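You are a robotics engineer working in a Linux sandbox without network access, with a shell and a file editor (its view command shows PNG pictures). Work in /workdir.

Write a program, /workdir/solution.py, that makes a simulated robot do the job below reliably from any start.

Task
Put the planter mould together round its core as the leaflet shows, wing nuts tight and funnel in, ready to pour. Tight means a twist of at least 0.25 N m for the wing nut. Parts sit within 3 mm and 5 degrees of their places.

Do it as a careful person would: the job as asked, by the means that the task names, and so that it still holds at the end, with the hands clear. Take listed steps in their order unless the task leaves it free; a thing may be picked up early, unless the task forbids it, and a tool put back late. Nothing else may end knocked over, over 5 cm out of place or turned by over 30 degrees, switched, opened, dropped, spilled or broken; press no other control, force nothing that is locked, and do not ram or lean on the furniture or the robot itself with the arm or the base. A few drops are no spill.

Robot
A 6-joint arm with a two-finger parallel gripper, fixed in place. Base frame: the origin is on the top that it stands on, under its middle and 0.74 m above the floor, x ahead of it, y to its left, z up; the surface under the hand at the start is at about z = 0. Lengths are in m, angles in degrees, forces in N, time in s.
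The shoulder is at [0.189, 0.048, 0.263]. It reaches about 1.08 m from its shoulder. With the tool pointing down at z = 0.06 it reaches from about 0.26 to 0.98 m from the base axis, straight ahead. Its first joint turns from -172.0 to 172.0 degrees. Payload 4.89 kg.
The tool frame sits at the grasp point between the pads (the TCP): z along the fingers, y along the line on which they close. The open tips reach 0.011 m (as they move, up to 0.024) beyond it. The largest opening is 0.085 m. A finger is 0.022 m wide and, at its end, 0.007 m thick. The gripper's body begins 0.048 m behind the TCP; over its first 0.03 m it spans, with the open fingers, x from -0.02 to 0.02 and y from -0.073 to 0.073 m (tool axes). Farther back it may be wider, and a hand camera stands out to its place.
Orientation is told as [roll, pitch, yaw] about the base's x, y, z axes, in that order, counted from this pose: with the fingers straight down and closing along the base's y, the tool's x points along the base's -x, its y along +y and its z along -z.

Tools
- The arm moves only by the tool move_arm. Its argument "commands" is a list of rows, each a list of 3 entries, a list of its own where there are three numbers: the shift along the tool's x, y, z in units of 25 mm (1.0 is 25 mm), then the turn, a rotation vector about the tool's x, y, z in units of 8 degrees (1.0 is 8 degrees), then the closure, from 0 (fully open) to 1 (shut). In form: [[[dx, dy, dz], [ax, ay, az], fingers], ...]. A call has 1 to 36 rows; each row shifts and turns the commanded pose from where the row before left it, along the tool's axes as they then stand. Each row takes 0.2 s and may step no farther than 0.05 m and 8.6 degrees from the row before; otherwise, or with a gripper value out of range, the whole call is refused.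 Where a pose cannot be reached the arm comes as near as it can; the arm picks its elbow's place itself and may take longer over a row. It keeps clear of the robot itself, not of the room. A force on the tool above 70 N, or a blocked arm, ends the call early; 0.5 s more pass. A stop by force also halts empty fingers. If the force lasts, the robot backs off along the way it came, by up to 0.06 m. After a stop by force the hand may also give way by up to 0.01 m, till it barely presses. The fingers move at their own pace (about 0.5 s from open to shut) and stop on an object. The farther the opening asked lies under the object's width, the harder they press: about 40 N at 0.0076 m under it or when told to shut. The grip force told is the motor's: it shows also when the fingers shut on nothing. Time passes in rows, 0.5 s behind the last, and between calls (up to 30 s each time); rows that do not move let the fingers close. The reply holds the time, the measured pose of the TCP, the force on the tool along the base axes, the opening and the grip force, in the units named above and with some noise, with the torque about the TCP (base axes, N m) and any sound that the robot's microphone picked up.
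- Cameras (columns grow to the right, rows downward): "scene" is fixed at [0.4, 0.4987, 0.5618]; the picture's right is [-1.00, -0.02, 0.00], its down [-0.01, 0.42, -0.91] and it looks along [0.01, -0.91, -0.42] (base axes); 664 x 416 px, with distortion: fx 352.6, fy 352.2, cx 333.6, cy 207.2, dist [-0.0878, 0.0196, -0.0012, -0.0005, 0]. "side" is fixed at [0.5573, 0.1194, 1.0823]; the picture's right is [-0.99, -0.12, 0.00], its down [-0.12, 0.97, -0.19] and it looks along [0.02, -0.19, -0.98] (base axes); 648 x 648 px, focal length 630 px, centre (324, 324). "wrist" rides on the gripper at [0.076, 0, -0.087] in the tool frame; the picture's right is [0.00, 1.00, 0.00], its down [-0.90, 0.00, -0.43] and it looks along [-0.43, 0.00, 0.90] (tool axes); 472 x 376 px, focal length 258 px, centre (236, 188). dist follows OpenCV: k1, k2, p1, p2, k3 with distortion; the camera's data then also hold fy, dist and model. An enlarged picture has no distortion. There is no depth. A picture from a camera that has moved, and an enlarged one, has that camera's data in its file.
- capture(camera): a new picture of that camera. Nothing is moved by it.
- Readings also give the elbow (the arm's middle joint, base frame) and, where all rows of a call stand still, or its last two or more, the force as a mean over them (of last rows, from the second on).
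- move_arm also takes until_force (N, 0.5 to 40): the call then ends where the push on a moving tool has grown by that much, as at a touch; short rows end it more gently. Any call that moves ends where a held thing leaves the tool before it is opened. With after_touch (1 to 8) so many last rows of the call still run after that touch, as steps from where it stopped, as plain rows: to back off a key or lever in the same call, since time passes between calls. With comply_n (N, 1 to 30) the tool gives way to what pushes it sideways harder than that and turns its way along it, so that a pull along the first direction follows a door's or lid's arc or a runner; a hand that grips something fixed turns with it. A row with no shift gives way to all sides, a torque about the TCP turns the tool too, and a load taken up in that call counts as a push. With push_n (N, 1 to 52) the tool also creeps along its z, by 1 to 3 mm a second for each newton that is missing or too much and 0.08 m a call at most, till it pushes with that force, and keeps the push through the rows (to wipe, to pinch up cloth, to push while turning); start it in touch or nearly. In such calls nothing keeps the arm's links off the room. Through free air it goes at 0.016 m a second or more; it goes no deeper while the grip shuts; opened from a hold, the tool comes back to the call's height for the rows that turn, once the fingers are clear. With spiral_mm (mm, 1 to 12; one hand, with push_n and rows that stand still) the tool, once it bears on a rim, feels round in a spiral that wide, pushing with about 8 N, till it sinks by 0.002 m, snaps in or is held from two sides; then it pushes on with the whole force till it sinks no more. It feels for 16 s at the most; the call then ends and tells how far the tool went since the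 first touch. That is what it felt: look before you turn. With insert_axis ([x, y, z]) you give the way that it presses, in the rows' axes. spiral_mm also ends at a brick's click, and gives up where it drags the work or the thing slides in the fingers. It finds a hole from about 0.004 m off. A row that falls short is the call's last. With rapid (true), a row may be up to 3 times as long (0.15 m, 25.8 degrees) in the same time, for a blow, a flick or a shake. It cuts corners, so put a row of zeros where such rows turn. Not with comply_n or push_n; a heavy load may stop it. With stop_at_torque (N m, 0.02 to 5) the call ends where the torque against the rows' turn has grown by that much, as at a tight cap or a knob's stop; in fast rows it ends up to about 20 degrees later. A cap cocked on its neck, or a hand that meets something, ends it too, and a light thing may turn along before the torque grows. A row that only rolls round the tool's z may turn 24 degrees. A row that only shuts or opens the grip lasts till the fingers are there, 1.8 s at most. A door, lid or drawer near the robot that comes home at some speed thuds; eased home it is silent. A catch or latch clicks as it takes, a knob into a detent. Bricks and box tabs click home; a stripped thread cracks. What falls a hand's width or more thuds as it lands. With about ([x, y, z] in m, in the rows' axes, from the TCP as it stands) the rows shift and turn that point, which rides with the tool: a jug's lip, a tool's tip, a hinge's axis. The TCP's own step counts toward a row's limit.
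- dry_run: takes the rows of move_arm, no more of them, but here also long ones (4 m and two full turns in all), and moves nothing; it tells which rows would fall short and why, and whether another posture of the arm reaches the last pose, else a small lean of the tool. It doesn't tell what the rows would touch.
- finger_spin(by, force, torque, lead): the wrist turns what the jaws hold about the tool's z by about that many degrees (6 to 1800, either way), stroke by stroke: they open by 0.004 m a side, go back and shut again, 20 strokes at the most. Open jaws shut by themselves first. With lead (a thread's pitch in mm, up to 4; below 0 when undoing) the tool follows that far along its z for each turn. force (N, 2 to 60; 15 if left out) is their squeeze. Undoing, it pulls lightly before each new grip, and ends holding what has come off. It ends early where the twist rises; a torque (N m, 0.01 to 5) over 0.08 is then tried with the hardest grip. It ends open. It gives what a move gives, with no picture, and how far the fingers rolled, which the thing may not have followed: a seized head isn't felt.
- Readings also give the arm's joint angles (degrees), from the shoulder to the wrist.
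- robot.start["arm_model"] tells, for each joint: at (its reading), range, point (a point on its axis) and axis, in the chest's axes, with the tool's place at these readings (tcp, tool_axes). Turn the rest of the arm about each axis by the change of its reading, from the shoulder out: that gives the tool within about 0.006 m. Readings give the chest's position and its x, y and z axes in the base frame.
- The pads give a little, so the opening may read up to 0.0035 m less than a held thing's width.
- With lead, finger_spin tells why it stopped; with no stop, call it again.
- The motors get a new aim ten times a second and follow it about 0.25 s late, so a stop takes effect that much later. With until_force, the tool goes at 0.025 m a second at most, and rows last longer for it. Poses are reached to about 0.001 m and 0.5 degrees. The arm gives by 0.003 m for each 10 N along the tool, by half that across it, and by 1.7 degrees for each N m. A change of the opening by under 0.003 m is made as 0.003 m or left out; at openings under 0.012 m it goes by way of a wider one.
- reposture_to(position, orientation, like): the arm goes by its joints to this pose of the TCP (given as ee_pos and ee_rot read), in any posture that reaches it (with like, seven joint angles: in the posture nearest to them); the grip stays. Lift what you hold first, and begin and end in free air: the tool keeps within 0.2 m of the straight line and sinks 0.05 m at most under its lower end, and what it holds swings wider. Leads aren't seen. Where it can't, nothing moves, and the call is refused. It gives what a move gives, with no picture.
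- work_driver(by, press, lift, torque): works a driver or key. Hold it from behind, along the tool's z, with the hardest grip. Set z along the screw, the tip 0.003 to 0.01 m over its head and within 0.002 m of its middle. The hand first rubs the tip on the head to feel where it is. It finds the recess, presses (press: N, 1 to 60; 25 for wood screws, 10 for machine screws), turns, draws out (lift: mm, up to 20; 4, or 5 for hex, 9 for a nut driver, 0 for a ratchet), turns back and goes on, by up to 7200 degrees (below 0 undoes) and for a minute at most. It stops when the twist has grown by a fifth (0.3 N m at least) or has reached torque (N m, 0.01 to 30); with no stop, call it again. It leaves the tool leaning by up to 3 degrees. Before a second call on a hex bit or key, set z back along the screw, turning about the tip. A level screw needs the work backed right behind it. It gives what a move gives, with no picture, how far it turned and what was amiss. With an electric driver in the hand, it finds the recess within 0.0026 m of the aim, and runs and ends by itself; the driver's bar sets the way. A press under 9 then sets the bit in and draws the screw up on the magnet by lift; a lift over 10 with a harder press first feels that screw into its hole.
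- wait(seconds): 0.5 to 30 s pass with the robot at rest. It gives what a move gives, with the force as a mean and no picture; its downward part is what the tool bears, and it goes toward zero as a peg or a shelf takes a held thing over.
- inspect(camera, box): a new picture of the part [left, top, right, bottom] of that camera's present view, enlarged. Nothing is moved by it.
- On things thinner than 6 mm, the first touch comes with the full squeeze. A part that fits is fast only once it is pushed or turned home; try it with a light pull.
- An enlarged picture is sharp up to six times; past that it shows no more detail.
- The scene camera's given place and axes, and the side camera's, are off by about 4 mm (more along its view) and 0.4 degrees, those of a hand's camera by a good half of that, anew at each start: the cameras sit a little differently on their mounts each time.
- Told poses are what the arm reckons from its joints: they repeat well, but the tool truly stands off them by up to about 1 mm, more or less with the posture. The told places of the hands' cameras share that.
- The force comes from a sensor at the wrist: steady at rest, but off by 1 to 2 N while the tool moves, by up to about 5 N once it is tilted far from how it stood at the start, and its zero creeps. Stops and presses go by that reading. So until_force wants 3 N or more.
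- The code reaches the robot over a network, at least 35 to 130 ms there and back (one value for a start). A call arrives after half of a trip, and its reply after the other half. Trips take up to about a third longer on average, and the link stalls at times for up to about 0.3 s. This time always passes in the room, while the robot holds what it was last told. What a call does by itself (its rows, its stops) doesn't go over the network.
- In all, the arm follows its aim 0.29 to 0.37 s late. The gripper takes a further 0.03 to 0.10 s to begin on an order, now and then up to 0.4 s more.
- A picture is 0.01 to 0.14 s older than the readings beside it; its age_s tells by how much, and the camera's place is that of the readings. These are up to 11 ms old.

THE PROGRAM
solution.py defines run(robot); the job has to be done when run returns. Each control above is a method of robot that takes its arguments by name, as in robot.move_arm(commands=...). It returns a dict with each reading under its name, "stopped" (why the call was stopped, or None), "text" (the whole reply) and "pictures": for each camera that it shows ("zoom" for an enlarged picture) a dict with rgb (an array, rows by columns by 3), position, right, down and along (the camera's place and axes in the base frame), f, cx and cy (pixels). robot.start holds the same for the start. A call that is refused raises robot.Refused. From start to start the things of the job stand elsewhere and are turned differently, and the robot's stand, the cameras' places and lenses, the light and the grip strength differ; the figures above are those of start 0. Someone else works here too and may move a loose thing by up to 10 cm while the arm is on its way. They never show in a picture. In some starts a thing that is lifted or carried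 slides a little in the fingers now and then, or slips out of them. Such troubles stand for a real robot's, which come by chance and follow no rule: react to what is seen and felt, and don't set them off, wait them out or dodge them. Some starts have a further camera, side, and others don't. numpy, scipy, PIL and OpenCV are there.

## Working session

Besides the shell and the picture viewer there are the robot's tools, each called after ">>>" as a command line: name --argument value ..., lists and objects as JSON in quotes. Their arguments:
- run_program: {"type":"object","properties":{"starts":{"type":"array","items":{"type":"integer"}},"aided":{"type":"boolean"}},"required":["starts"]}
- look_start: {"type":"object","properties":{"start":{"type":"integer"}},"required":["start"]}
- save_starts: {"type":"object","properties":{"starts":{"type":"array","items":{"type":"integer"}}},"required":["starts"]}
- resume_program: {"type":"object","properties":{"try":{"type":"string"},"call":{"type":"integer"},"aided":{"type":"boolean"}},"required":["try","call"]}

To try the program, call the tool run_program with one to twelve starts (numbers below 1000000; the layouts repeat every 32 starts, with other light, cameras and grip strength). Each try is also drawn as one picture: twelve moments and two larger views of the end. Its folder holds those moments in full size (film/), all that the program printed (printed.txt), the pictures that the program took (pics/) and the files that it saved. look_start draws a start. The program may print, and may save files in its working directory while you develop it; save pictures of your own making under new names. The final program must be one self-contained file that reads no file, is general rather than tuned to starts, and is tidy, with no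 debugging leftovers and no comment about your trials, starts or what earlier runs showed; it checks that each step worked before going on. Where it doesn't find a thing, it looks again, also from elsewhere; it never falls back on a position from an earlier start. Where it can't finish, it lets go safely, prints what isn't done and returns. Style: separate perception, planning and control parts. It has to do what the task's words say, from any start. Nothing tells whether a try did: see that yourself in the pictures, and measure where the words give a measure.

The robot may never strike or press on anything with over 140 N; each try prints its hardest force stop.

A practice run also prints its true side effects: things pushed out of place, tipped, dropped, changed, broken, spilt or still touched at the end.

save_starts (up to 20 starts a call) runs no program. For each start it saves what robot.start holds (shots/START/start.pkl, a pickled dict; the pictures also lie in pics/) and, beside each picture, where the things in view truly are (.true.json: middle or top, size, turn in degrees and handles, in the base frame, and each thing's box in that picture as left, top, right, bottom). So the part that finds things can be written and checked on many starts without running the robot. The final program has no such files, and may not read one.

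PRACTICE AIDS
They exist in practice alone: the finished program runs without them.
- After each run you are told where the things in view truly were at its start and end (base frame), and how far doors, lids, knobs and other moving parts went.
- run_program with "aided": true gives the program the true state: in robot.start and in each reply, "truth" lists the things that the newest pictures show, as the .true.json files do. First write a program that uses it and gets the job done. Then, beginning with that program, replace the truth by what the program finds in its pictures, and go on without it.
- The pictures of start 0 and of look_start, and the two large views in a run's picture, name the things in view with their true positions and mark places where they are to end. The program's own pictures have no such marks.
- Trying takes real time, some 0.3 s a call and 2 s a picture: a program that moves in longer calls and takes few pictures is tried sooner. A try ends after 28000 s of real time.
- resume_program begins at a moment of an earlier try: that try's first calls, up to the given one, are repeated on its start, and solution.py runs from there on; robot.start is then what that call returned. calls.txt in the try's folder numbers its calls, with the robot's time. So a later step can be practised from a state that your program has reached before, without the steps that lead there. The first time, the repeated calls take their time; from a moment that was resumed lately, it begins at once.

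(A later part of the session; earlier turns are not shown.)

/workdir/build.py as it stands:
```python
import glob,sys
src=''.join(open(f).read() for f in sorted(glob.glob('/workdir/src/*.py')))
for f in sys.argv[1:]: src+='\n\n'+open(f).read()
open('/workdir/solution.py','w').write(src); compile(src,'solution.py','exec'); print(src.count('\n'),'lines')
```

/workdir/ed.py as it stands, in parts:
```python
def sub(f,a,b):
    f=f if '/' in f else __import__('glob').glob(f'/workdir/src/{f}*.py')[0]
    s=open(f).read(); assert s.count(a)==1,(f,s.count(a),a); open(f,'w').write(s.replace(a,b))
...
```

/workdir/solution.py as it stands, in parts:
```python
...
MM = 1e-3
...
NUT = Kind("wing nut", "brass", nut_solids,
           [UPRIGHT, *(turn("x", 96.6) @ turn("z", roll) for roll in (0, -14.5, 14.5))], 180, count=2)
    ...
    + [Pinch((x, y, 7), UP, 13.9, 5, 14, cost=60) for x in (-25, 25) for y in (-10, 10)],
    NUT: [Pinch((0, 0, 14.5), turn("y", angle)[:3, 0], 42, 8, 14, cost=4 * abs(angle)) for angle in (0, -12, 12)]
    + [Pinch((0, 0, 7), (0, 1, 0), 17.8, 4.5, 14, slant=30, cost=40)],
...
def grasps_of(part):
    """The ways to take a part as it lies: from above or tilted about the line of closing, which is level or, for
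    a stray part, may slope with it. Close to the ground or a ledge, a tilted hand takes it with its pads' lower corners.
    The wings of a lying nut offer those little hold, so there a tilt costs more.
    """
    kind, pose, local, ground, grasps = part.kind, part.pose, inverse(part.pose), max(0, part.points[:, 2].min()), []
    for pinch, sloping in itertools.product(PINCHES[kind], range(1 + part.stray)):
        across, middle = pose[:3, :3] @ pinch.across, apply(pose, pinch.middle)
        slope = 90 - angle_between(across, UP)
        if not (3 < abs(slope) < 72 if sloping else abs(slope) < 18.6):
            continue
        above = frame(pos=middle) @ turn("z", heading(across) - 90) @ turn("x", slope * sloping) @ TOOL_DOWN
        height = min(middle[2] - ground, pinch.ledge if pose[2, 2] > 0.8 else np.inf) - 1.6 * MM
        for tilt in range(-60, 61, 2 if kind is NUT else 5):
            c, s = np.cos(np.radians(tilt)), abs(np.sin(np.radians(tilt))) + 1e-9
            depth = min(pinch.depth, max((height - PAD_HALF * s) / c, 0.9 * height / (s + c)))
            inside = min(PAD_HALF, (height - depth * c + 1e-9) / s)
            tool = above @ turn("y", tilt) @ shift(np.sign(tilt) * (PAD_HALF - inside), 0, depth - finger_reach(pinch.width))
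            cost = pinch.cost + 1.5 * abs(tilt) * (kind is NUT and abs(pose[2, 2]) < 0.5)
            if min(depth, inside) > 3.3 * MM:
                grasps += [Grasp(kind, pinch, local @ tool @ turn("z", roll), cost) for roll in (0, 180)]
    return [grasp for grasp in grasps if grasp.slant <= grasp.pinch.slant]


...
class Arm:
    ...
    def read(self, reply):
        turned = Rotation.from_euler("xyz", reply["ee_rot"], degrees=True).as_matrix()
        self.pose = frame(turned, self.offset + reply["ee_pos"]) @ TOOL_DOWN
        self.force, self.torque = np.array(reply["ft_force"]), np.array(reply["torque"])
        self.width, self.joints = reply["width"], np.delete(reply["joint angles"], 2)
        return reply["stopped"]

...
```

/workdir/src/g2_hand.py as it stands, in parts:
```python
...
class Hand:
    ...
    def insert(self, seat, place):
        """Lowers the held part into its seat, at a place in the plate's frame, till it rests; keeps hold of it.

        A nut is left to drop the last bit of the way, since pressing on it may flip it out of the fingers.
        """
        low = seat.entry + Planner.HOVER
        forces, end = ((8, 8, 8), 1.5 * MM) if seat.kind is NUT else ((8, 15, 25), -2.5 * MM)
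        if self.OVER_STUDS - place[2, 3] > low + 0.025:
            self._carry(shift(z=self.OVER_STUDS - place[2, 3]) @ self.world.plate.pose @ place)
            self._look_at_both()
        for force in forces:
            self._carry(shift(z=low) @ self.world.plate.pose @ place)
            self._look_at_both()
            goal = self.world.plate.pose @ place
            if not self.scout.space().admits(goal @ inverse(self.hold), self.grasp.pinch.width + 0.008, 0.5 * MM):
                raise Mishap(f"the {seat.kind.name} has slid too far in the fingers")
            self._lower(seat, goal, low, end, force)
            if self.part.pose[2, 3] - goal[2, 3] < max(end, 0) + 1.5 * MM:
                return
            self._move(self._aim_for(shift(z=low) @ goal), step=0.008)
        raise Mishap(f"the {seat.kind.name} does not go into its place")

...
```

```bash
cd /workdir && cat t_nutstat.py; ls runs | tail -8; ALL=2 python3 t_nutstat.py 038 2>&1 | cut -c1-220 | head -80
```

```text
import sys; R=sys.argv[1:]; sys.argv=sys.argv[:1]
exec(open('dev/load.py').read())
import re
rows=[]
for r in R:
  for f in sorted(glob.glob('runs/%s_*/log.txt'%r)):
    L=open(f).read().split('\n')
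    var=''
    for i,l in enumerate(L):
        if 'VARIANT' in l: var=l.split()[-1]
        if 'pick wing' in l and 'FAIL' not in l:
            o=re.search(r'o\d\d\d',l)[0]; d=pickle.load(open(f.replace('log.txt',o+'_pick.pkl'),'rb')); P=d['parts'][0][1]; T=d['tool']
            if abs(P[2,2])>0.7: continue
            out='';w='';held='';low=''
            for m in L[i+1:i+60]:
                if ' mv ' in m and not held:
                    ww=float(re.search(r' w([\d.]+)',m)[1])
                    if ww<50: w=ww
                if 'held wing' in m and not held:
                    o2=re.search(r'o\d\d\d',m)[0]; e=pickle.load(open(f.replace('log.txt',o2+'_held.pkl'),'rb')); H=inverse(e['tool'])@e['parts'][0][1]
                    tips=apply(H,np.array([[21,0,9],[21,0,19.6],[-21,0,9],[-21,0,19.6]])*MM)
                    depth=np.minimum(finger_reach(e['opening'])-tips[:,2],0.011-abs(tips[:,0]))*1e3
                    held='spin %2.0f depth %s'%(90-angle_between(H[:3,1],np.array([0,1.,0])),depth.round(1))
                if 'lowered' in m: low+=' low%.1f'%float(m.split('[')[1].split()[2])
                if '##' in m: out=m.split('again:')[-1][:40]; break
                if '  nut o' in m: out='ok'; break
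                if 'ADVANCE' in m and not low: out='staged'; break
            if 'otherwise' in out: continue
            rows.append((abs(np.degrees(np.arcsin(P[2,0]))),f[5:8]+'_'+f[14:-8],angle_between(T[:3,2],-UP),angle_between(-T[:3,2],P[:3,2]),w,held,low,out[:30],var))
import collections,os
for v in sorted({r[-1] for r in rows}):
    print('variant',v,'level:',dict(collections.Counter(r[-2] for r in rows if r[0]<7 and r[-1]==v)))
    for a,b in ((0,7),(7,17),(17,90)): print('   rolled, tilt',a,b,dict(collections.Counter(r[-2] for r in rows if r[0]>=7 and r[-1]==v and a<=r[2]<b)))
if os.environ.get('ALL'):
  for r in sorted(rows,key=lambda r:(r[-1],r[2])):
    if r[-2]!='ok' or os.environ['ALL']=='2': print('roll %2.0f %s tilt %2.0f slant %3.0f w %s %s %s %s %s'%r)
038_start1131
038_start1134
038_start1139
038_start1143
038_start1146
038_start1147
038_start1150
038_start1151
variant  level: {'ok': 13, ' the wing nut has slid too far': 1, ' the fingers did not close on ': 1, ' the wing nut does not go into': 2, 'staged': 1}
   rolled, tilt 0 7 {' the wing nut has slid too far': 1, 'ok': 4, ' the wing nut slipped out of t': 1}
   rolled, tilt 7 17 {' the fingers did not close on ': 1, 'ok': 2}
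   rolled, tilt 17 90 {'ok': 3}
roll 15 038_1151 tilt  0 slant  97 w 41.7 spin 17 depth [5.  6.4 2.7 1.7]   the wing nut slipped out of t 
roll  1 038_1134 tilt  0 slant  97 w 42.0 spin -1 depth [-0.3  1.2  0.2  1.6]  low1.4 ok 
roll  0 038_1147 tilt  0 slant  97 w 43.2 spin -2 depth [1.4 7.  8.5 1.7]  low3.7 low3.4 low3.6  the wing nut does not go into 
roll  1 038_1143 tilt  0 slant  97 w 43.2 spin  2 depth [7.2 1.4 1.5 5.4]  low3.1 low2.0 ok 
roll  0 038_1126 tilt  0 slant  97 w 42.1 spin  0 depth [5.  6.4 4.8 6.1]  low4.0 low2.4 ok 
roll  0 038_1147 tilt  0 slant  97 w 41.9 spin  1 depth [5.4 6.  5.7 5.8]  low2.8 ok 
roll 15 038_1143 tilt  0 slant  97 w 42.8 spin 13 depth [ 1.8  0.2  1.8 10.1]  low2.1 ok 
roll  0 038_1125 tilt  0 slant  96 w 42.0 spin -0 depth [5.3 5.9 5.4 6. ]  low4.2 low3.0 low3.0 ok 
roll  3 038_1143 tilt  0 slant  96 w 43.2 spin  2 depth [8.1 1.3 1.9 6.1]  low3.7 low3.7 low3.6  the wing nut does not go into 
roll  0 038_1134 tilt  2 slant  99 w 42.0 spin -1 depth [6.6 4.9 6.5 4.6]  low2.8 ok 
roll 15 038_1139 tilt  2 slant  99 w 41.6 spin 14 depth [4.3 7.2 1.9 0.3]  low2.5 ok 
roll  1 038_1126 tilt  2 slant  99 w 42.1 spin  0 depth [5.  5.7 4.8 5.4]   the wing nut has slid too far 
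roll 17 038_1150 tilt  2 slant  95 w 43.2 spin 12 depth [-0.6  9.6  0.7  0.3]  low3.9 low4.2 low2.4 ok 
roll  1 038_1131 tilt  4 slant  93 w 35.9    the fingers did not close on  
roll  1 038_1146 tilt  4 slant 100 w 42.0 spin  0 depth [5.9 5.7 5.8 5.5]  low1.5 ok 
roll  9 038_1125 tilt  4 slant 101 w 42.0 spin -5 depth [4.3 3.1 5.  6.3]   the wing nut has slid too far 
roll  0 038_1139 tilt  6 slant 102 w 42.1 spin -1 depth [2.6 4.6 2.9 5. ]  low2.3 ok 
roll 19 038_1127 tilt  6 slant 103 w 42.0 spin 16 depth [ 4.6  7.   1.5 -0.8]  low2.5 ok 
roll  2 038_1127 tilt  8 slant  89 w 43.3 spin -2 depth [ 4.6  6.   7.2 -1.1]  low3.1 low3.8 low2.3 ok 
roll 15 038_1128 tilt  8 slant  89 w 42.8 spin 15 depth [-0.9 -0.5  8.8 -1.6]  low2.5 ok 
roll 15 038_1147 tilt 14 slant  83 w 41.6 spin -15 depth [ 8.2  3.3 -0.6  0.7]  low4.1 low2.0 ok 
roll 16 038_1125 tilt 16 slant  82 w 0.0    the fingers did not close on  
roll  0 038_1151 tilt 18 slant  79 w 42.0 spin -1 depth [4.9 2.5 4.6 1.9]  low1.3 ok 
roll 16 038_1126 tilt 18 slant  80 w 41.7 spin 15 depth [ 7.9  3.7 -1.2  0.5]  low1.2 ok 
roll  3 038_1146 tilt 18 slant 115 w 42.0 spin  3 depth [1.  3.1 0.  1.4]  staged 
roll  0 038_1128 tilt 20 slant  77 w 42.0 spin  0 depth [3.7 1.1 3.8 0.7]  low2.6 ok 
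roll 15 038_1146 tilt 22 slant  75 w 41.6 spin -14 depth [-1.  -1.   8.9  2.6]  low2.1 ok 
roll 15 038_1131 tilt 24 slant  73 w 41.6 spin 15 depth [ 8.1  3.8 -1.  -0.3]  low2.7 ok 
roll  1 038_1150 tilt 24 slant  72 w 42.0 spin -0 depth [3.6 1.1 3.8 1.1]  low2.1 ok 
roll  0 038_1131 tilt 50 slant  48 w 43.2 spin -3 depth [ 2.8  0.6 -3.6  3.1]  low1.3 ok 
```

```bash
cd /workdir && cat src/e3_seats.py src/f_arm.py
```

```text
# ======================================================================================
# Planning: the leaflet's steps, places to look from and places to set a part down
# ======================================================================================

class Seat:
    """A part's place in the plate's frame (mm), and the height above which the part is clear of the mould."""

    def __init__(self, kind, x, height, entry, yaw=0):
        self.kind, self.entry = kind, (entry - height) * MM
        self.pose = turn("z", yaw) @ shift(x * MM, 0, height * MM)

    def goals(self, plate):
        """All poses in which the part fills this seat."""
        step, tilt = (15, 110) if self.kind is NUT else (self.kind.period or 15, 65)
        return [Stop(plate.pose @ self.pose @ turn("z", yaw), self.entry, tilt) for yaw in range(0, 360, step)]


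def leaflet_steps():
    return [Seat(FOOT, 0, 17, 20),
            Seat(CORE, 0, 39, 50),
            *(Seat(SIDE, SIDE_RADIUS, 25, 99, yaw) for yaw in (45, 135, 225, 315)),
            Seat(COLLAR, 0, 73, 99),
            Seat(BAR, 0, 107.2, 133),
            *(Seat(NUT, x, 128.2, 133) for x in (-80, 80)),
            Seat(FUNNEL, 0, 107.6, 121)]


def outlook(base, azimuth):
    """A high pose from which the camera sees a wide sector of the table."""
    return shift(*base[:2]) @ turn("z", azimuth) @ shift(0.38, 0, 0.54) @ turn("y", 4) @ TOOL_DOWN


def viewpoints(space, mount, target, distance, now, rolls=range(-165, 180, 30), used=(), size=0.09):
    """Free tool poses that show a target of some size beside the fingers; best are those that are upright, near by and not used yet."""
    kinematics, found = space.kinematics, []
    for roll, lean, aside in itertools.product(rolls, (0, -20, 20, -35, 35), (0, -20, 20)):
        tool = turn("z", heading(target - kinematics.base)) @ turn("y", lean) @ turn("x", aside) @ turn("z", roll) @ TOOL_DOWN
        camera = tool @ mount
        sight = unit(camera[:3, 2] - 0.2 * camera[:3, 1])
        place = target - camera[:3, 3] - distance * sight
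        tool = shift(*place[:2], max(place[2], 0.15)) @ tool
        joints = kinematics.solve(tool, margin=6.0)
        if joints is not None:
            line = target - np.linspace(size, distance - 0.05, 12)[:, None] * sight
            cost = angle_between(sight, -UP) + 0.5 * np.hypot(lean, aside) + 0.06 * np.abs(joints - now).sum()
            cost += 40 * sum(angle_between(eye - target, -sight) < 16 for eye in used)
            cost += 100 * np.clip(2 - space.tree.query(line)[0].min() / 0.012, 0, 1)
            cost += 100 * (distance_to_links(line, *(column[:5] for column in kinematics.chain(joints)[1])) < 0.02)
            found.append((cost, tool, joints))
    for _, tool, joints in sorted(found, key=lambda entry: entry[0]):
        if min(space.room(joints, FULL_OPENING)) > 0.02:
            yield tool


def shove_of(space, part, floor, fixed, spots, attempt):
    """The two ends of a stroke with which the shut fingers push a hemmed-in part toward an open spot; or None.

    The part may brush loose things if it has to, but not run into the fixed ones, given as clouds of points.
    From one attempt to the next the stroke passes through its middle or, to turn it, aside of that.
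    It runs higher where the fingers find no room low down.
    """
    points, table, middle_of_table, strokes = part.points, floor.inside(0.02), floor.inside(0.05), []
    clouds = space.cloud, np.vstack([PLINTH_POINTS, PLINTH_EDGES, *fixed])
    anything, immovable = (cKDTree(cloud[cloud[:, 2] > points[:, 2].min() + 0.011]) for cloud in clouds)
    footprints = cKDTree(anything.data[:, :2])

    def runs_into(things, step):
        before, after = (np.sum(things.query(moved_to, distance_upper_bound=3 * MM)[0] < 1) for moved_to in (points, points + step))
        return after > 2 * before

    def off_part(pose):
        return distances_to_hand(apply(inverse(pose), points), 0).min()

    def is_free(pose):
        return all(space.admits(shift(z=lift) @ pose, 0, 2.5 * MM) for lift in (0, 0.025, 0.05))

    @lru_cache(maxsize=None)
    def starts(height, aside, way):
        track = shift(*part.centre[:2], height) @ turn("z", way) @ shift(y=aside)
        x, y, z = apply(inverse(track), points).T
        behind = track @ shift(np.min(x, initial=0, where=(np.abs(y) < 0.015) & (z > -6 * MM)) - 0.017)
        poses = [behind @ turn("z", yaw) @ turn("y", lean) @ TOOL_DOWN @ shift(z=-finger_reach(0))
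                 for lean in (0, 20, -20, 35, -35) for yaw in range(0, 360, 30)]
        return [pose for pose in poses if off_part(pose) > 2 * MM and is_free(pose)]

    heights = part.centre[2] + 2 * MM, points[:, 2].max() - 3 * MM, points[:, 2].max() + 2 * MM
    asides = part.kind.radius * np.roll((0, 0.45, -0.45), -attempt)
    for way in directions(24, full=360):
        brushing = 0.0
        for length in itertools.takewhile(lambda length: not runs_into(immovable, length * way), 0.01 * np.arange(1, 8)):
            goal, brushing = part.centre + length * way, brushing + 0.015 * runs_into(anything, length * way)
            astray = min((np.linalg.norm(goal[:2] - spot) for spot in spots), default=0)
            merit = min(footprints.query(goal[:2])[0], 0.12) + 0.5 * length - 0.4 * astray - brushing
            if floor.at(table, goal[None]):
                merit += 0.15 * floor.at(middle_of_table, goal[None])[0]
                strokes += [(merit - 0.05 * i - 0.02 * j, height, aside, heading(way), length)
                            for i, height in enumerate(heights) for j, aside in enumerate(asides)]
    for _, height, aside, way, length in sorted(strokes, reverse=True):
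        for start in starts(height, aside, way):
            poses = straight(start, shift(*(length + 0.009) * turn("z", way)[:3, 0]) @ start, 0.012)
            if any(off_part(shift(z=1.5 * MM) @ pose) == 0 for pose in poses) and all(map(is_free, poses)):
                return start, poses[-1]
    return None


def free_spots(floor, space, part, used):
    """A few places on the table to set a part down: far from everything, and open to the hand from many sides."""
    free = floor.inside(0.06) & ~widened(~floor.bare & ~floor.near(part.centre, part.kind.radius + 0.015), 0.02 / floor.CELL)
    spots, base, (normal, offset) = floor.cells[::8, ::8][free[::8, ::8]], space.kinematics.base, space.wall
    spots = spots[np.abs(np.linalg.norm((spots - base)[:, :2], axis=1) - 0.55) < 0.2]
    room = np.minimum(cKDTree(space.cloud[:, :2]).query(spots[:, :2])[0], offset - spots @ normal)
    rated, chosen = [], []
    for spot, free_round in zip(spots, room):
        above = shift(*spot[:2], 0.07) @ turn("z", heading(spot - base))
        if free_round > max(0.055, part.kind.radius + 0.02) and space.admits(above @ TOOL_DOWN, 0.05, 0.015):
            sides = sum(space.admits(above @ turn(axis, lean) @ TOOL_DOWN, 0.05, 0.015) for axis in "xy" for lean in (-45, 45))
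            rated.append((min(free_round, 0.14) + 0.02 * sides - 0.08 * np.linalg.norm(spot - part.centre), spot[:2]))
    for _, spot in sorted(rated, key=lambda entry: -entry[0]):
        if all(np.linalg.norm(spot - other) > 0.1 for other in chosen + used):
            chosen.append(spot)
    return chosen[:4]


# ======================================================================================
# Control: the arm and its camera
# ======================================================================================

class Mishap(Exception):
    """A step went wrong in a way that looking again and another attempt may put right."""


class Missing(Exception):
    """The job cannot go on."""


class Arm:
    """Turns tool poses into rows, and keeps the latest readings. Its aim is the pose last commanded."""

    FELL_SHORT = "the arm fell short"

    def __init__(self, robot):
        self.robot, self.offset = robot, np.zeros(3)
        self.read(robot.start)
        self.aim, self.opening = self.pose, FULL_OPENING

    def read(self, reply):
        turned = Rotation.from_euler("xyz", reply["ee_rot"], degrees=True).as_matrix()
        self.pose = frame(turned, self.offset + reply["ee_pos"]) @ TOOL_DOWN
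        self.force, self.torque = np.array(reply["ft_force"]), np.array(reply["torque"])
        self.width, self.joints = reply["width"], np.delete(reply["joint angles"], 2)
        return reply["stopped"]

    def follow(self, poses, **options):
        """Goes through the poses, one a row; returns why the arm stopped early, or None."""
        for first in range(0, len(poses), 36):
            way = [self.aim] + poses[first:first + 36]
            closure = float(np.clip(1 - self.opening / FULL_OPENING, 0, 1))
            steps = [inverse(a) @ b for a, b in zip(way, way[1:])]
            rows = [[(s[:3, 3] / 0.025).tolist(), (np.degrees(rotation_vector(s)) / 8).tolist(), closure] for s in steps]
            try:
                reply = self.robot.move_arm(commands=rows, **options)
            except self.robot.Refused as refusal:
                raise Mishap(f"a move was refused: {refusal}")
            stopped = self.read(reply)
            if not stopped and ("out of reach" in reply["text"] or self._miss(way[-1]) > 8):
                stopped = self.FELL_SHORT
            if stopped:
                nearest = min((p for a, b in zip(way, way[1:]) for p in straight(a, b, 0.5 * MM, 0.5)), key=self._miss)
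                self.aim = nearest if self._miss(nearest) < 1 else self.pose
                return stopped
            self.aim = way[-1]
        return None

    def _miss(self, pose):
        return np.linalg.norm(np.divide(gap(self.pose, pose), (2.5 * MM, 2.0)))

    def go(self, *poses, step=0.02, **options):
        """Goes straight from pose to pose."""
        return self.follow([p for a, b in zip([self.aim, *poses], poses) for p in straight(a, b, step)], **options)

    def travel(self, leg):
        """Follows one leg of a route through free air; returns why the arm stopped early, or None."""
        self._take_stock()
        stopped = self.follow(straight(self.aim, leg[0], 0.049, 8.5) + leg[1:])
        self._take_stock()
        return stopped

    def _take_stock(self):
        """Rows add up on the commanded pose, so a free arm that stands well off its aim has had another aim."""
        if max(np.divide(gap(self.pose, self.aim), (1.6 * MM, 0.75))) > 1:
            self.aim = self.pose

    def grip(self, opening):
        self.opening = opening
        return self.follow([self.aim])

    def settle(self, pose):
        """Steers the tool closely to a pose; returns why the arm stopped early, or None."""
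        stopped = None
        for _ in range(3):
            if not stopped and max(np.divide(gap(self.pose, pose), (0.5 * MM, 0.5))) > 1:
                stopped = self.go(self.steered(pose), step=0.01)
        return stopped

    def steered(self, pose):
        """The pose to aim at so that the tool, which stands a little off its aim, arrives at the given one."""
        return frame((pose @ inverse(self.pose) @ self.aim)[:3, :3], pose[:3, 3] + self.aim[:3, 3] - self.pose[:3, 3])


class Eyes:
    """Takes pictures with the hand's camera."""

    def __init__(self, robot, arm):
        self.robot, self.arm, self.lens = robot, arm, np.zeros(7)
        self.sample = robot.capture(camera="wrist")["pictures"]["wrist"]
        self.mount = inverse(arm.pose) @ Picture(self.sample, self.lens, np.eye(4), arm.width).told

    def align(self, tools, pictures):
        """Finds the camera's mount, and the offset between the arm's readings and the pictures' told places."""
        terms = np.vstack([np.c_[np.eye(3, 2), tool[:3, :3]] for tool in tools] + [0.1 * np.eye(2, 5)])
        places = np.concatenate([picture.told[:3, 3] - tool[:3, 3] for tool, picture in zip(tools, pictures)] + [[0, 0]])
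        x = np.linalg.lstsq(terms, places, rcond=None)[0]
        turns = Rotation.from_matrix([(inverse(tool) @ picture.told)[:3, :3] for tool, picture in zip(tools, pictures)])
        self.mount = frame(turns.mean().as_matrix(), x[2:])
        self.arm.offset[:2] += x[:2]
        self.arm.aim = shift(*x[:2]) @ self.arm.aim

    def wide(self):
        return self._picture(self.robot.capture(camera="wrist")["pictures"]["wrist"])

    def close(self, points, margin=0.012):
        """A picture enlarged on some points and their surroundings."""
        view = Picture(self.sample, self.lens, self.mount, self.arm.width)
        view.told = self.arm.pose @ self.mount
        return self.enlarged(np.clip(view.pixels(points), 0, view.size), margin * view.pixels_per_metre(points.mean(axis=0)))

    def enlarged(self, pixels, margin):
        whole = np.array(self.sample["rgb"].shape[1::-1])
        share = np.max((np.ptp(pixels, axis=0) + 2 * margin) / whole)
        if share > 0.85:
            return self.wide()
        size = np.rint(whole * max(share, 0.2))
        corner = np.clip(np.rint((pixels.min(axis=0) + pixels.max(axis=0) - size) / 2), 0, whole - size)
        reply = self.robot.inspect(camera="wrist", box=[int(v) for v in (*corner, *(corner + size))])
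        return self._picture(reply["pictures"]["zoom"])

    def _picture(self, data):
        picture = Picture(data, self.lens, self.mount, self.arm.width)
        self.arm.pose = picture.tool
        return picture
```

```bash
cd /workdir && grep -n -B14 -A3 "does not go" runs/038_start1147/log.txt | cut -c1-230 | head -70; echo ......; grep -n -B6 "lowered" runs/038_start1125/log.txt | tail -42 | cut -c1-230
```

```text
277- 299   460   67   fit o113 held wing 0.79/0.79  [-0.  -0.1  0.1  0.3 -0.1 -0.2]
278- 300   460   68   fit o114 locate_mould plat 0.70/0.71  [ 0.   0.   0.1  0.   0.  -0. ]
279- 301   462   68    mv 1  z154.9 off [ 0.   0.8 -0.5  0.  -0.  -0. ] F [ 4.7  1.6 -2.6] Tz 0.65 w43.2 q6 3 
280- 302   463   68    mv 1  z155.0 off [ 0.2  1.3  0.2 -0.1  0.1 -0.1] F [ 4.8  1.9 -2.8] Tz 0.65 w43.2 q6 3 
281- 303   464   68    mv 1  z153.7 off [-0.5  0.5 -0.4 -0.2  0.2 -0.3] F [ 4.9  1.3 -2.4] Tz 0.70 w43.2 q6 3 
282- 304   466   68    mv 6 {'until_force': 8} z144.8 off [-0.1  0.4  0.1  0.1 -0.1  0.3] F [ 5.1  0.8 -1.4] Tz 0.74 w43.2 q6 2 STOP stopped in row 6: the force on the tool changed by as much a
283- 304   466   68   lowered 8 [ 0.3 -0.1  3.4  0.3 -0.3  0.6]
284- 306   468   68    mv 1  z154.4 off [ 0.2  0.5  0.1 -0.3  0.  -0. ] F [ 5.4  1.3 -3.5] Tz 0.77 w43.2 q6 3 
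285- 307   468   68   fit o115 held wing 0.78/0.78  [ 0.   0.  -0.  -0.1  0.1 -0. ]
286- 308   468   68   fit o116 locate_mould plat 0.78/0.76  [-0.1 -0.2  0.   0.   0.   0. ]
287- 309   470   68    mv 1  z155.3 off [-0.2  0.9  0.2 -0.2  0.3 -0. ] F [ 5.2  0.8 -2.8] Tz 0.75 w43.2 q6 3 
288- 310   471   68    mv 1  z154.2 off [-0.1  0.5  0.1 -0.   0.  -0. ] F [ 4.7  2.  -3.2] Tz 0.63 w43.2 q6 2 
289- 311   473   68    mv 6 {'until_force': 8} z145.1 off [ 0.   1.1  2.3 -0.2 -0.  -0. ] F [5.5 1.3 4.1] Tz 0.70 w43.2 q6 3 
290- 311   473   68   lowered 8 [ 0.1  0.6  3.6 -0.2 -0.   0. ]
291: 312   474   68 ## Trying again: the wing nut does not go into its place.
292- 313   475   68    mv 1  z162.7 off [-0.8  0.8  0.2 -0.4 -0.  -0.1] F [ 5.5  0.6 -3.5] Tz 0.83 w43.2 q6 3 
293- 317   489   68    mv 11 {'until_force': 5} z22.2 off [ 0.6  0.2 -0.  -0.2  0.2  0.1] F [-0.2  1.   1. ] Tz -0.01 w43.2 q6 -160 STOP stopped in row 11: the force on the tool changed by as much 
294- 318   490   68    mv 1  z22.2 off [ 0.6  0.2 -0.  -0.2  0.2  0.1] F [0.  1.3 0.8] Tz -0.01 w56.0 q6 -160 
......
243- 263   418   65    mv 18 {'until_force': 8} z131.6 off [ 0.6  0.2  0.  -0.8  0.3  0.1] F [0.  0.5 0.7] Tz -0.01 w34.0 q6 10 STOP stopped in row 18: the force on the tool changed by as much 
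244: 263   418   65   lowered 8 [-0.1  0.7  0.7 -0.6  0.2  0. ]
--
261- 283   450   68   fit o102 held wing 0.68/0.69  [-0.1 -0.3 -0.5 -0.2 -0.2 -0.2]
262- 284   450   69   fit o103 locate_mould plat 0.73/0.71  [-0.2  0.1  0.1  0.   0.   0. ]
263- 285   451   69    mv 1  z155.2 off [ 0.5  0.   0.7 -0.3  0.2 -0.1] F [ 1.9 -2.6  0.5] Tz 0.48 w42.0 q6 -8 
264- 286   452   69    mv 1  z154.4 off [ 0.9  0.5  0.8 -0.1  0.1  0.3] F [ 1.2 -2.7 -0.1] Tz 0.44 w42.0 q6 -7 
265- 287   453   69    mv 1  z153.9 off [ 1.4  0.   0.4 -0.4  0.1  0.1] F [ 1.3 -2.1 -0.3] Tz 0.36 w42.0 q6 -8 
266- 288   455   69    mv 6 {'until_force': 8} z145.7 off [ 0.7 -0.5 -0.1 -0.1  0.1  0. ] F [ 1.7 -2.7  1.7] Tz 0.45 w42.0 q6 -8 STOP stopped in row 6: the force on the tool changed by as much a
267: 288   455   69   lowered 8 [-0.5 -0.6  4.2  0.2 -0.1 -0.1]
--
269- 291   458   69   fit o104 held wing 0.71/0.71  [-0.   0.   0.   0.1  0.   0.1]
270- 292   458   69   fit o105 locate_mould plat 0.71/0.73  [-0.3 -0.1  0.   0.   0.   0. ]
271- 293   459   69    mv 1  z155.1 off [ 0.3 -0.1 -0.2 -0.1  0.  -0. ] F [ 1.5 -2.4 -0.3] Tz 0.40 w42.0 q6 -8 
272- 294   460   69    mv 1  z154.2 off [ 1.1  0.2 -0.3 -0.2 -0.  -0.1] F [ 1.2 -2.9  0.1] Tz 0.46 w42.0 q6 -8 
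273- 295   461   69    mv 1  z155.1 off [ 0.5  0.2  0.4 -0.2 -0.1  0.2] F [ 0.9 -2.9  0.1] Tz 0.45 w42.0 q6 -8 
274- 296   463   69    mv 7 {'until_force': 8} z144.5 off [ 1.7  0.7  1.9 -0.1 -0.3 -0. ] F [ 3.  -1.3  7.3] Tz 0.40 w42.0 q6 -8 
275: 296   463   69   lowered 8 [ 1.2  0.4  3.   0.1 -0.2 -0.2]
--
277- 299   465   70   fit o106 held wing 0.70/0.71  [-0.1 -0.   0.1  0.  -0.1  0.1]
278- 300   465   70   fit o107 locate_mould plat 0.75/0.73  [0.4 0.2 0.1 0.  0.  0. ]
279- 301   467   70    mv 1  z154.3 off [ 1.   0.6 -0.3 -0.4  0.3  0.2] F [ 0.8 -2.7 -0.7] Tz 0.41 w42.0 q6 -8 
280- 302   468   70    mv 1  z154.8 off [ 0.6  0.9  0.1 -0.3  0.1  0.1] F [ 1.7 -3.2  0.2] Tz 0.54 w42.0 q6 -8 
281- 303   469   70    mv 1  z154.1 off [ 0.9  0.5 -0.3 -0.2 -0.1  0. ] F [ 1.3 -2.6  0. ] Tz 0.44 w42.0 q6 -8 
282- 304   471   70    mv 6 {'until_force': 8} z144.5 off [ 1.7  1.   1.1 -0.2 -0.4 -0. ] F [ 3.2 -3.   4.3] Tz 0.37 w42.0 q6 -8 
283: 304   471   70   lowered 8 [ 0.9  0.5  3.   0.1 -0.3 -0.1]
--
412- 449   730   80    mv 5 {'until_force': 8} z27.3 off [-0.4 -0.8 -0.5  0.   0.  -0.2] F [ 0.7 -0.1  0.4] Tz -0.01 w56.5 q6 134 
413- 450   731   80    mv 1  z27.3 off [-0.4 -0.8 -0.5  0.   0.  -0.2] F [0.4 0.1 0. ] Tz -0.02 w42.0 q6 134 
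414- 454   736   81   fit o127 held wing 0.68/0.70  [-0.3 -0.9 -0.2  0.6  0.1 -0.3]
415- 455   736   81   fit o128 locate_mould plat 0.87  [-0.6  0.3 -0.3  0.   0.   0. ]
416- 456   738   81    mv 1  z169.7 off [-0.3 -0.4 -0.6 -0.3  0.1 -0.2] F [ 0.9  0.2 -1.1] Tz -0.04 w42.0 q6 128 
417- 457   740   81    mv 6 {'until_force': 8} z158.7 off [ 0.2 -0.3 -0.1 -0.2  0.1 -0.1] F [ 0.3  0.3 -0.2] Tz -0.02 w42.0 q6 128 
418: 457   740   81   lowered 8 [0.5 0.2 2.  0.1 0.1 0.1]
--
503- 554   915   85    mv 6 {'until_force': 8} z53.7 off [ 0.7 -1.1  0.5  0.1 -0.3  0.2] F [0.9 0.3 0.2] Tz -0.03 w70.0 q6 29 
504- 555   917   85    mv 1  z53.3 off [ 0.3 -0.6  0.1 -0.  -0.4  0.1] F [1.2 0.7 0.8] Tz -0.04 w50.5 q6 29 
505- 559   925   85   fit o136 held funn 0.93  [ 0.3 -0.2 -0.3 -0.   0.1 -0. ]
506- 560   925   86   fit o137 locate_mould plat 0.80/0.79  [ 0.8 -0.1 -0.   0.   0.  -0.1]
507- 561   927   86    mv 1  z182.7 off [-1.  -0.4 -0.2  0.  -0.4  0.1] F [ 0.1  0.1 -0.4] Tz -0.04 w50.5 q6 24 
508- 562   930   86    mv 12 {'until_force': 8} z161.1 off [-1.2 -0.4  1.8 -0.1 -0.3  0. ] F [0.8 2.4 4.9] Tz -0.03 w50.5 q6 25 
509: 562   930   86   lowered 8 [-0.3 -0.1 -0.5 -0.1  0.1 -0. ]
```

```bash
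cd /workdir && cat ed.py && python3 - <<'EOF'
from ed import *
sub('g2','''        forces, end = ((8, 8, 8), 1.5 * MM) if seat.kind is NUT else ((8, 15, 25), -2.5 * MM)
''','''        if seat.kind is NUT:
            end, attempts = 1.5 * MM, [(8, 3.0 * MM), (8, 3.8 * MM), (8, 4.2 * MM)]
        else:
            end, attempts = -2.5 * MM, [(8, 1.5 * MM), (15, 1.5 * MM), (25, 1.5 * MM)]
''')
sub('g2','for force in forces:','for force, tolerance in attempts:')
sub('g2','< max(end, 0) + 1.5 * MM:','< tolerance:')
sub('e2','cost=4 * abs(angle))','cost=6 * abs(angle))')
sub('e2','1.5 * abs(tilt) * (kind is NUT','1.5 * max(0, abs(tilt) - 8) * (kind is NUT')
EOF
sed -n '/def insert/,/def _lower/p' src/g2_hand.py; python3 build.py dev/logger.py; python3 -c "import ast;ast.parse(open('solution.py').read())"; cp -r src snap/src_039
```

```text
def sub(f,a,b):
    f=f if '/' in f else __import__('glob').glob(f'/workdir/src/{f}*.py')[0]
    s=open(f).read(); assert s.count(a)==1,(f,s.count(a),a); open(f,'w').write(s.replace(a,b))
def between(f,a,b,new):
    f=f if '/' in f else __import__('glob').glob(f'/workdir/src/{f}*.py')[0]
    s=open(f).read(); i=s.index(a); j=s.index(b,i) if b else len(s); open(f,'w').write(s[:i]+new+s[j:])
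    def insert(self, seat, place):
        """Lowers the held part into its seat, at a place in the plate's frame, till it rests; keeps hold of it.

        A nut is left to drop the last bit of the way, since pressing on it may flip it out of the fingers.
        """
        low = seat.entry + Planner.HOVER
        if seat.kind is NUT:
            end, attempts = 1.5 * MM, [(8, 3.0 * MM), (8, 3.8 * MM), (8, 4.2 * MM)]
        else:
            end, attempts = -2.5 * MM, [(8, 1.5 * MM), (15, 1.5 * MM), (25, 1.5 * MM)]
        if self.OVER_STUDS - place[2, 3] > low + 0.025:
            self._carry(shift(z=self.OVER_STUDS - place[2, 3]) @ self.world.plate.pose @ place)
            self._look_at_both()
        for force, tolerance in attempts:
            self._carry(shift(z=low) @ self.world.plate.pose @ place)
            self._look_at_both()
            goal = self.world.plate.pose @ place
            if not self.scout.space().admits(goal @ inverse(self.hold), self.grasp.pinch.width + 0.008, 0.5 * MM):
                raise Mishap(f"the {seat.kind.name} has slid too far in the fingers")
            self._lower(seat, goal, low, end, force)
            if self.part.pose[2, 3] - goal[2, 3] < tolerance:
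                return
            self._move(self._aim_for(shift(z=low) @ goal), step=0.008)
        raise Mishap(f"the {seat.kind.name} does not go into its place")

    def _lower(self, seat, goal, height, end, force):
2582 lines
```

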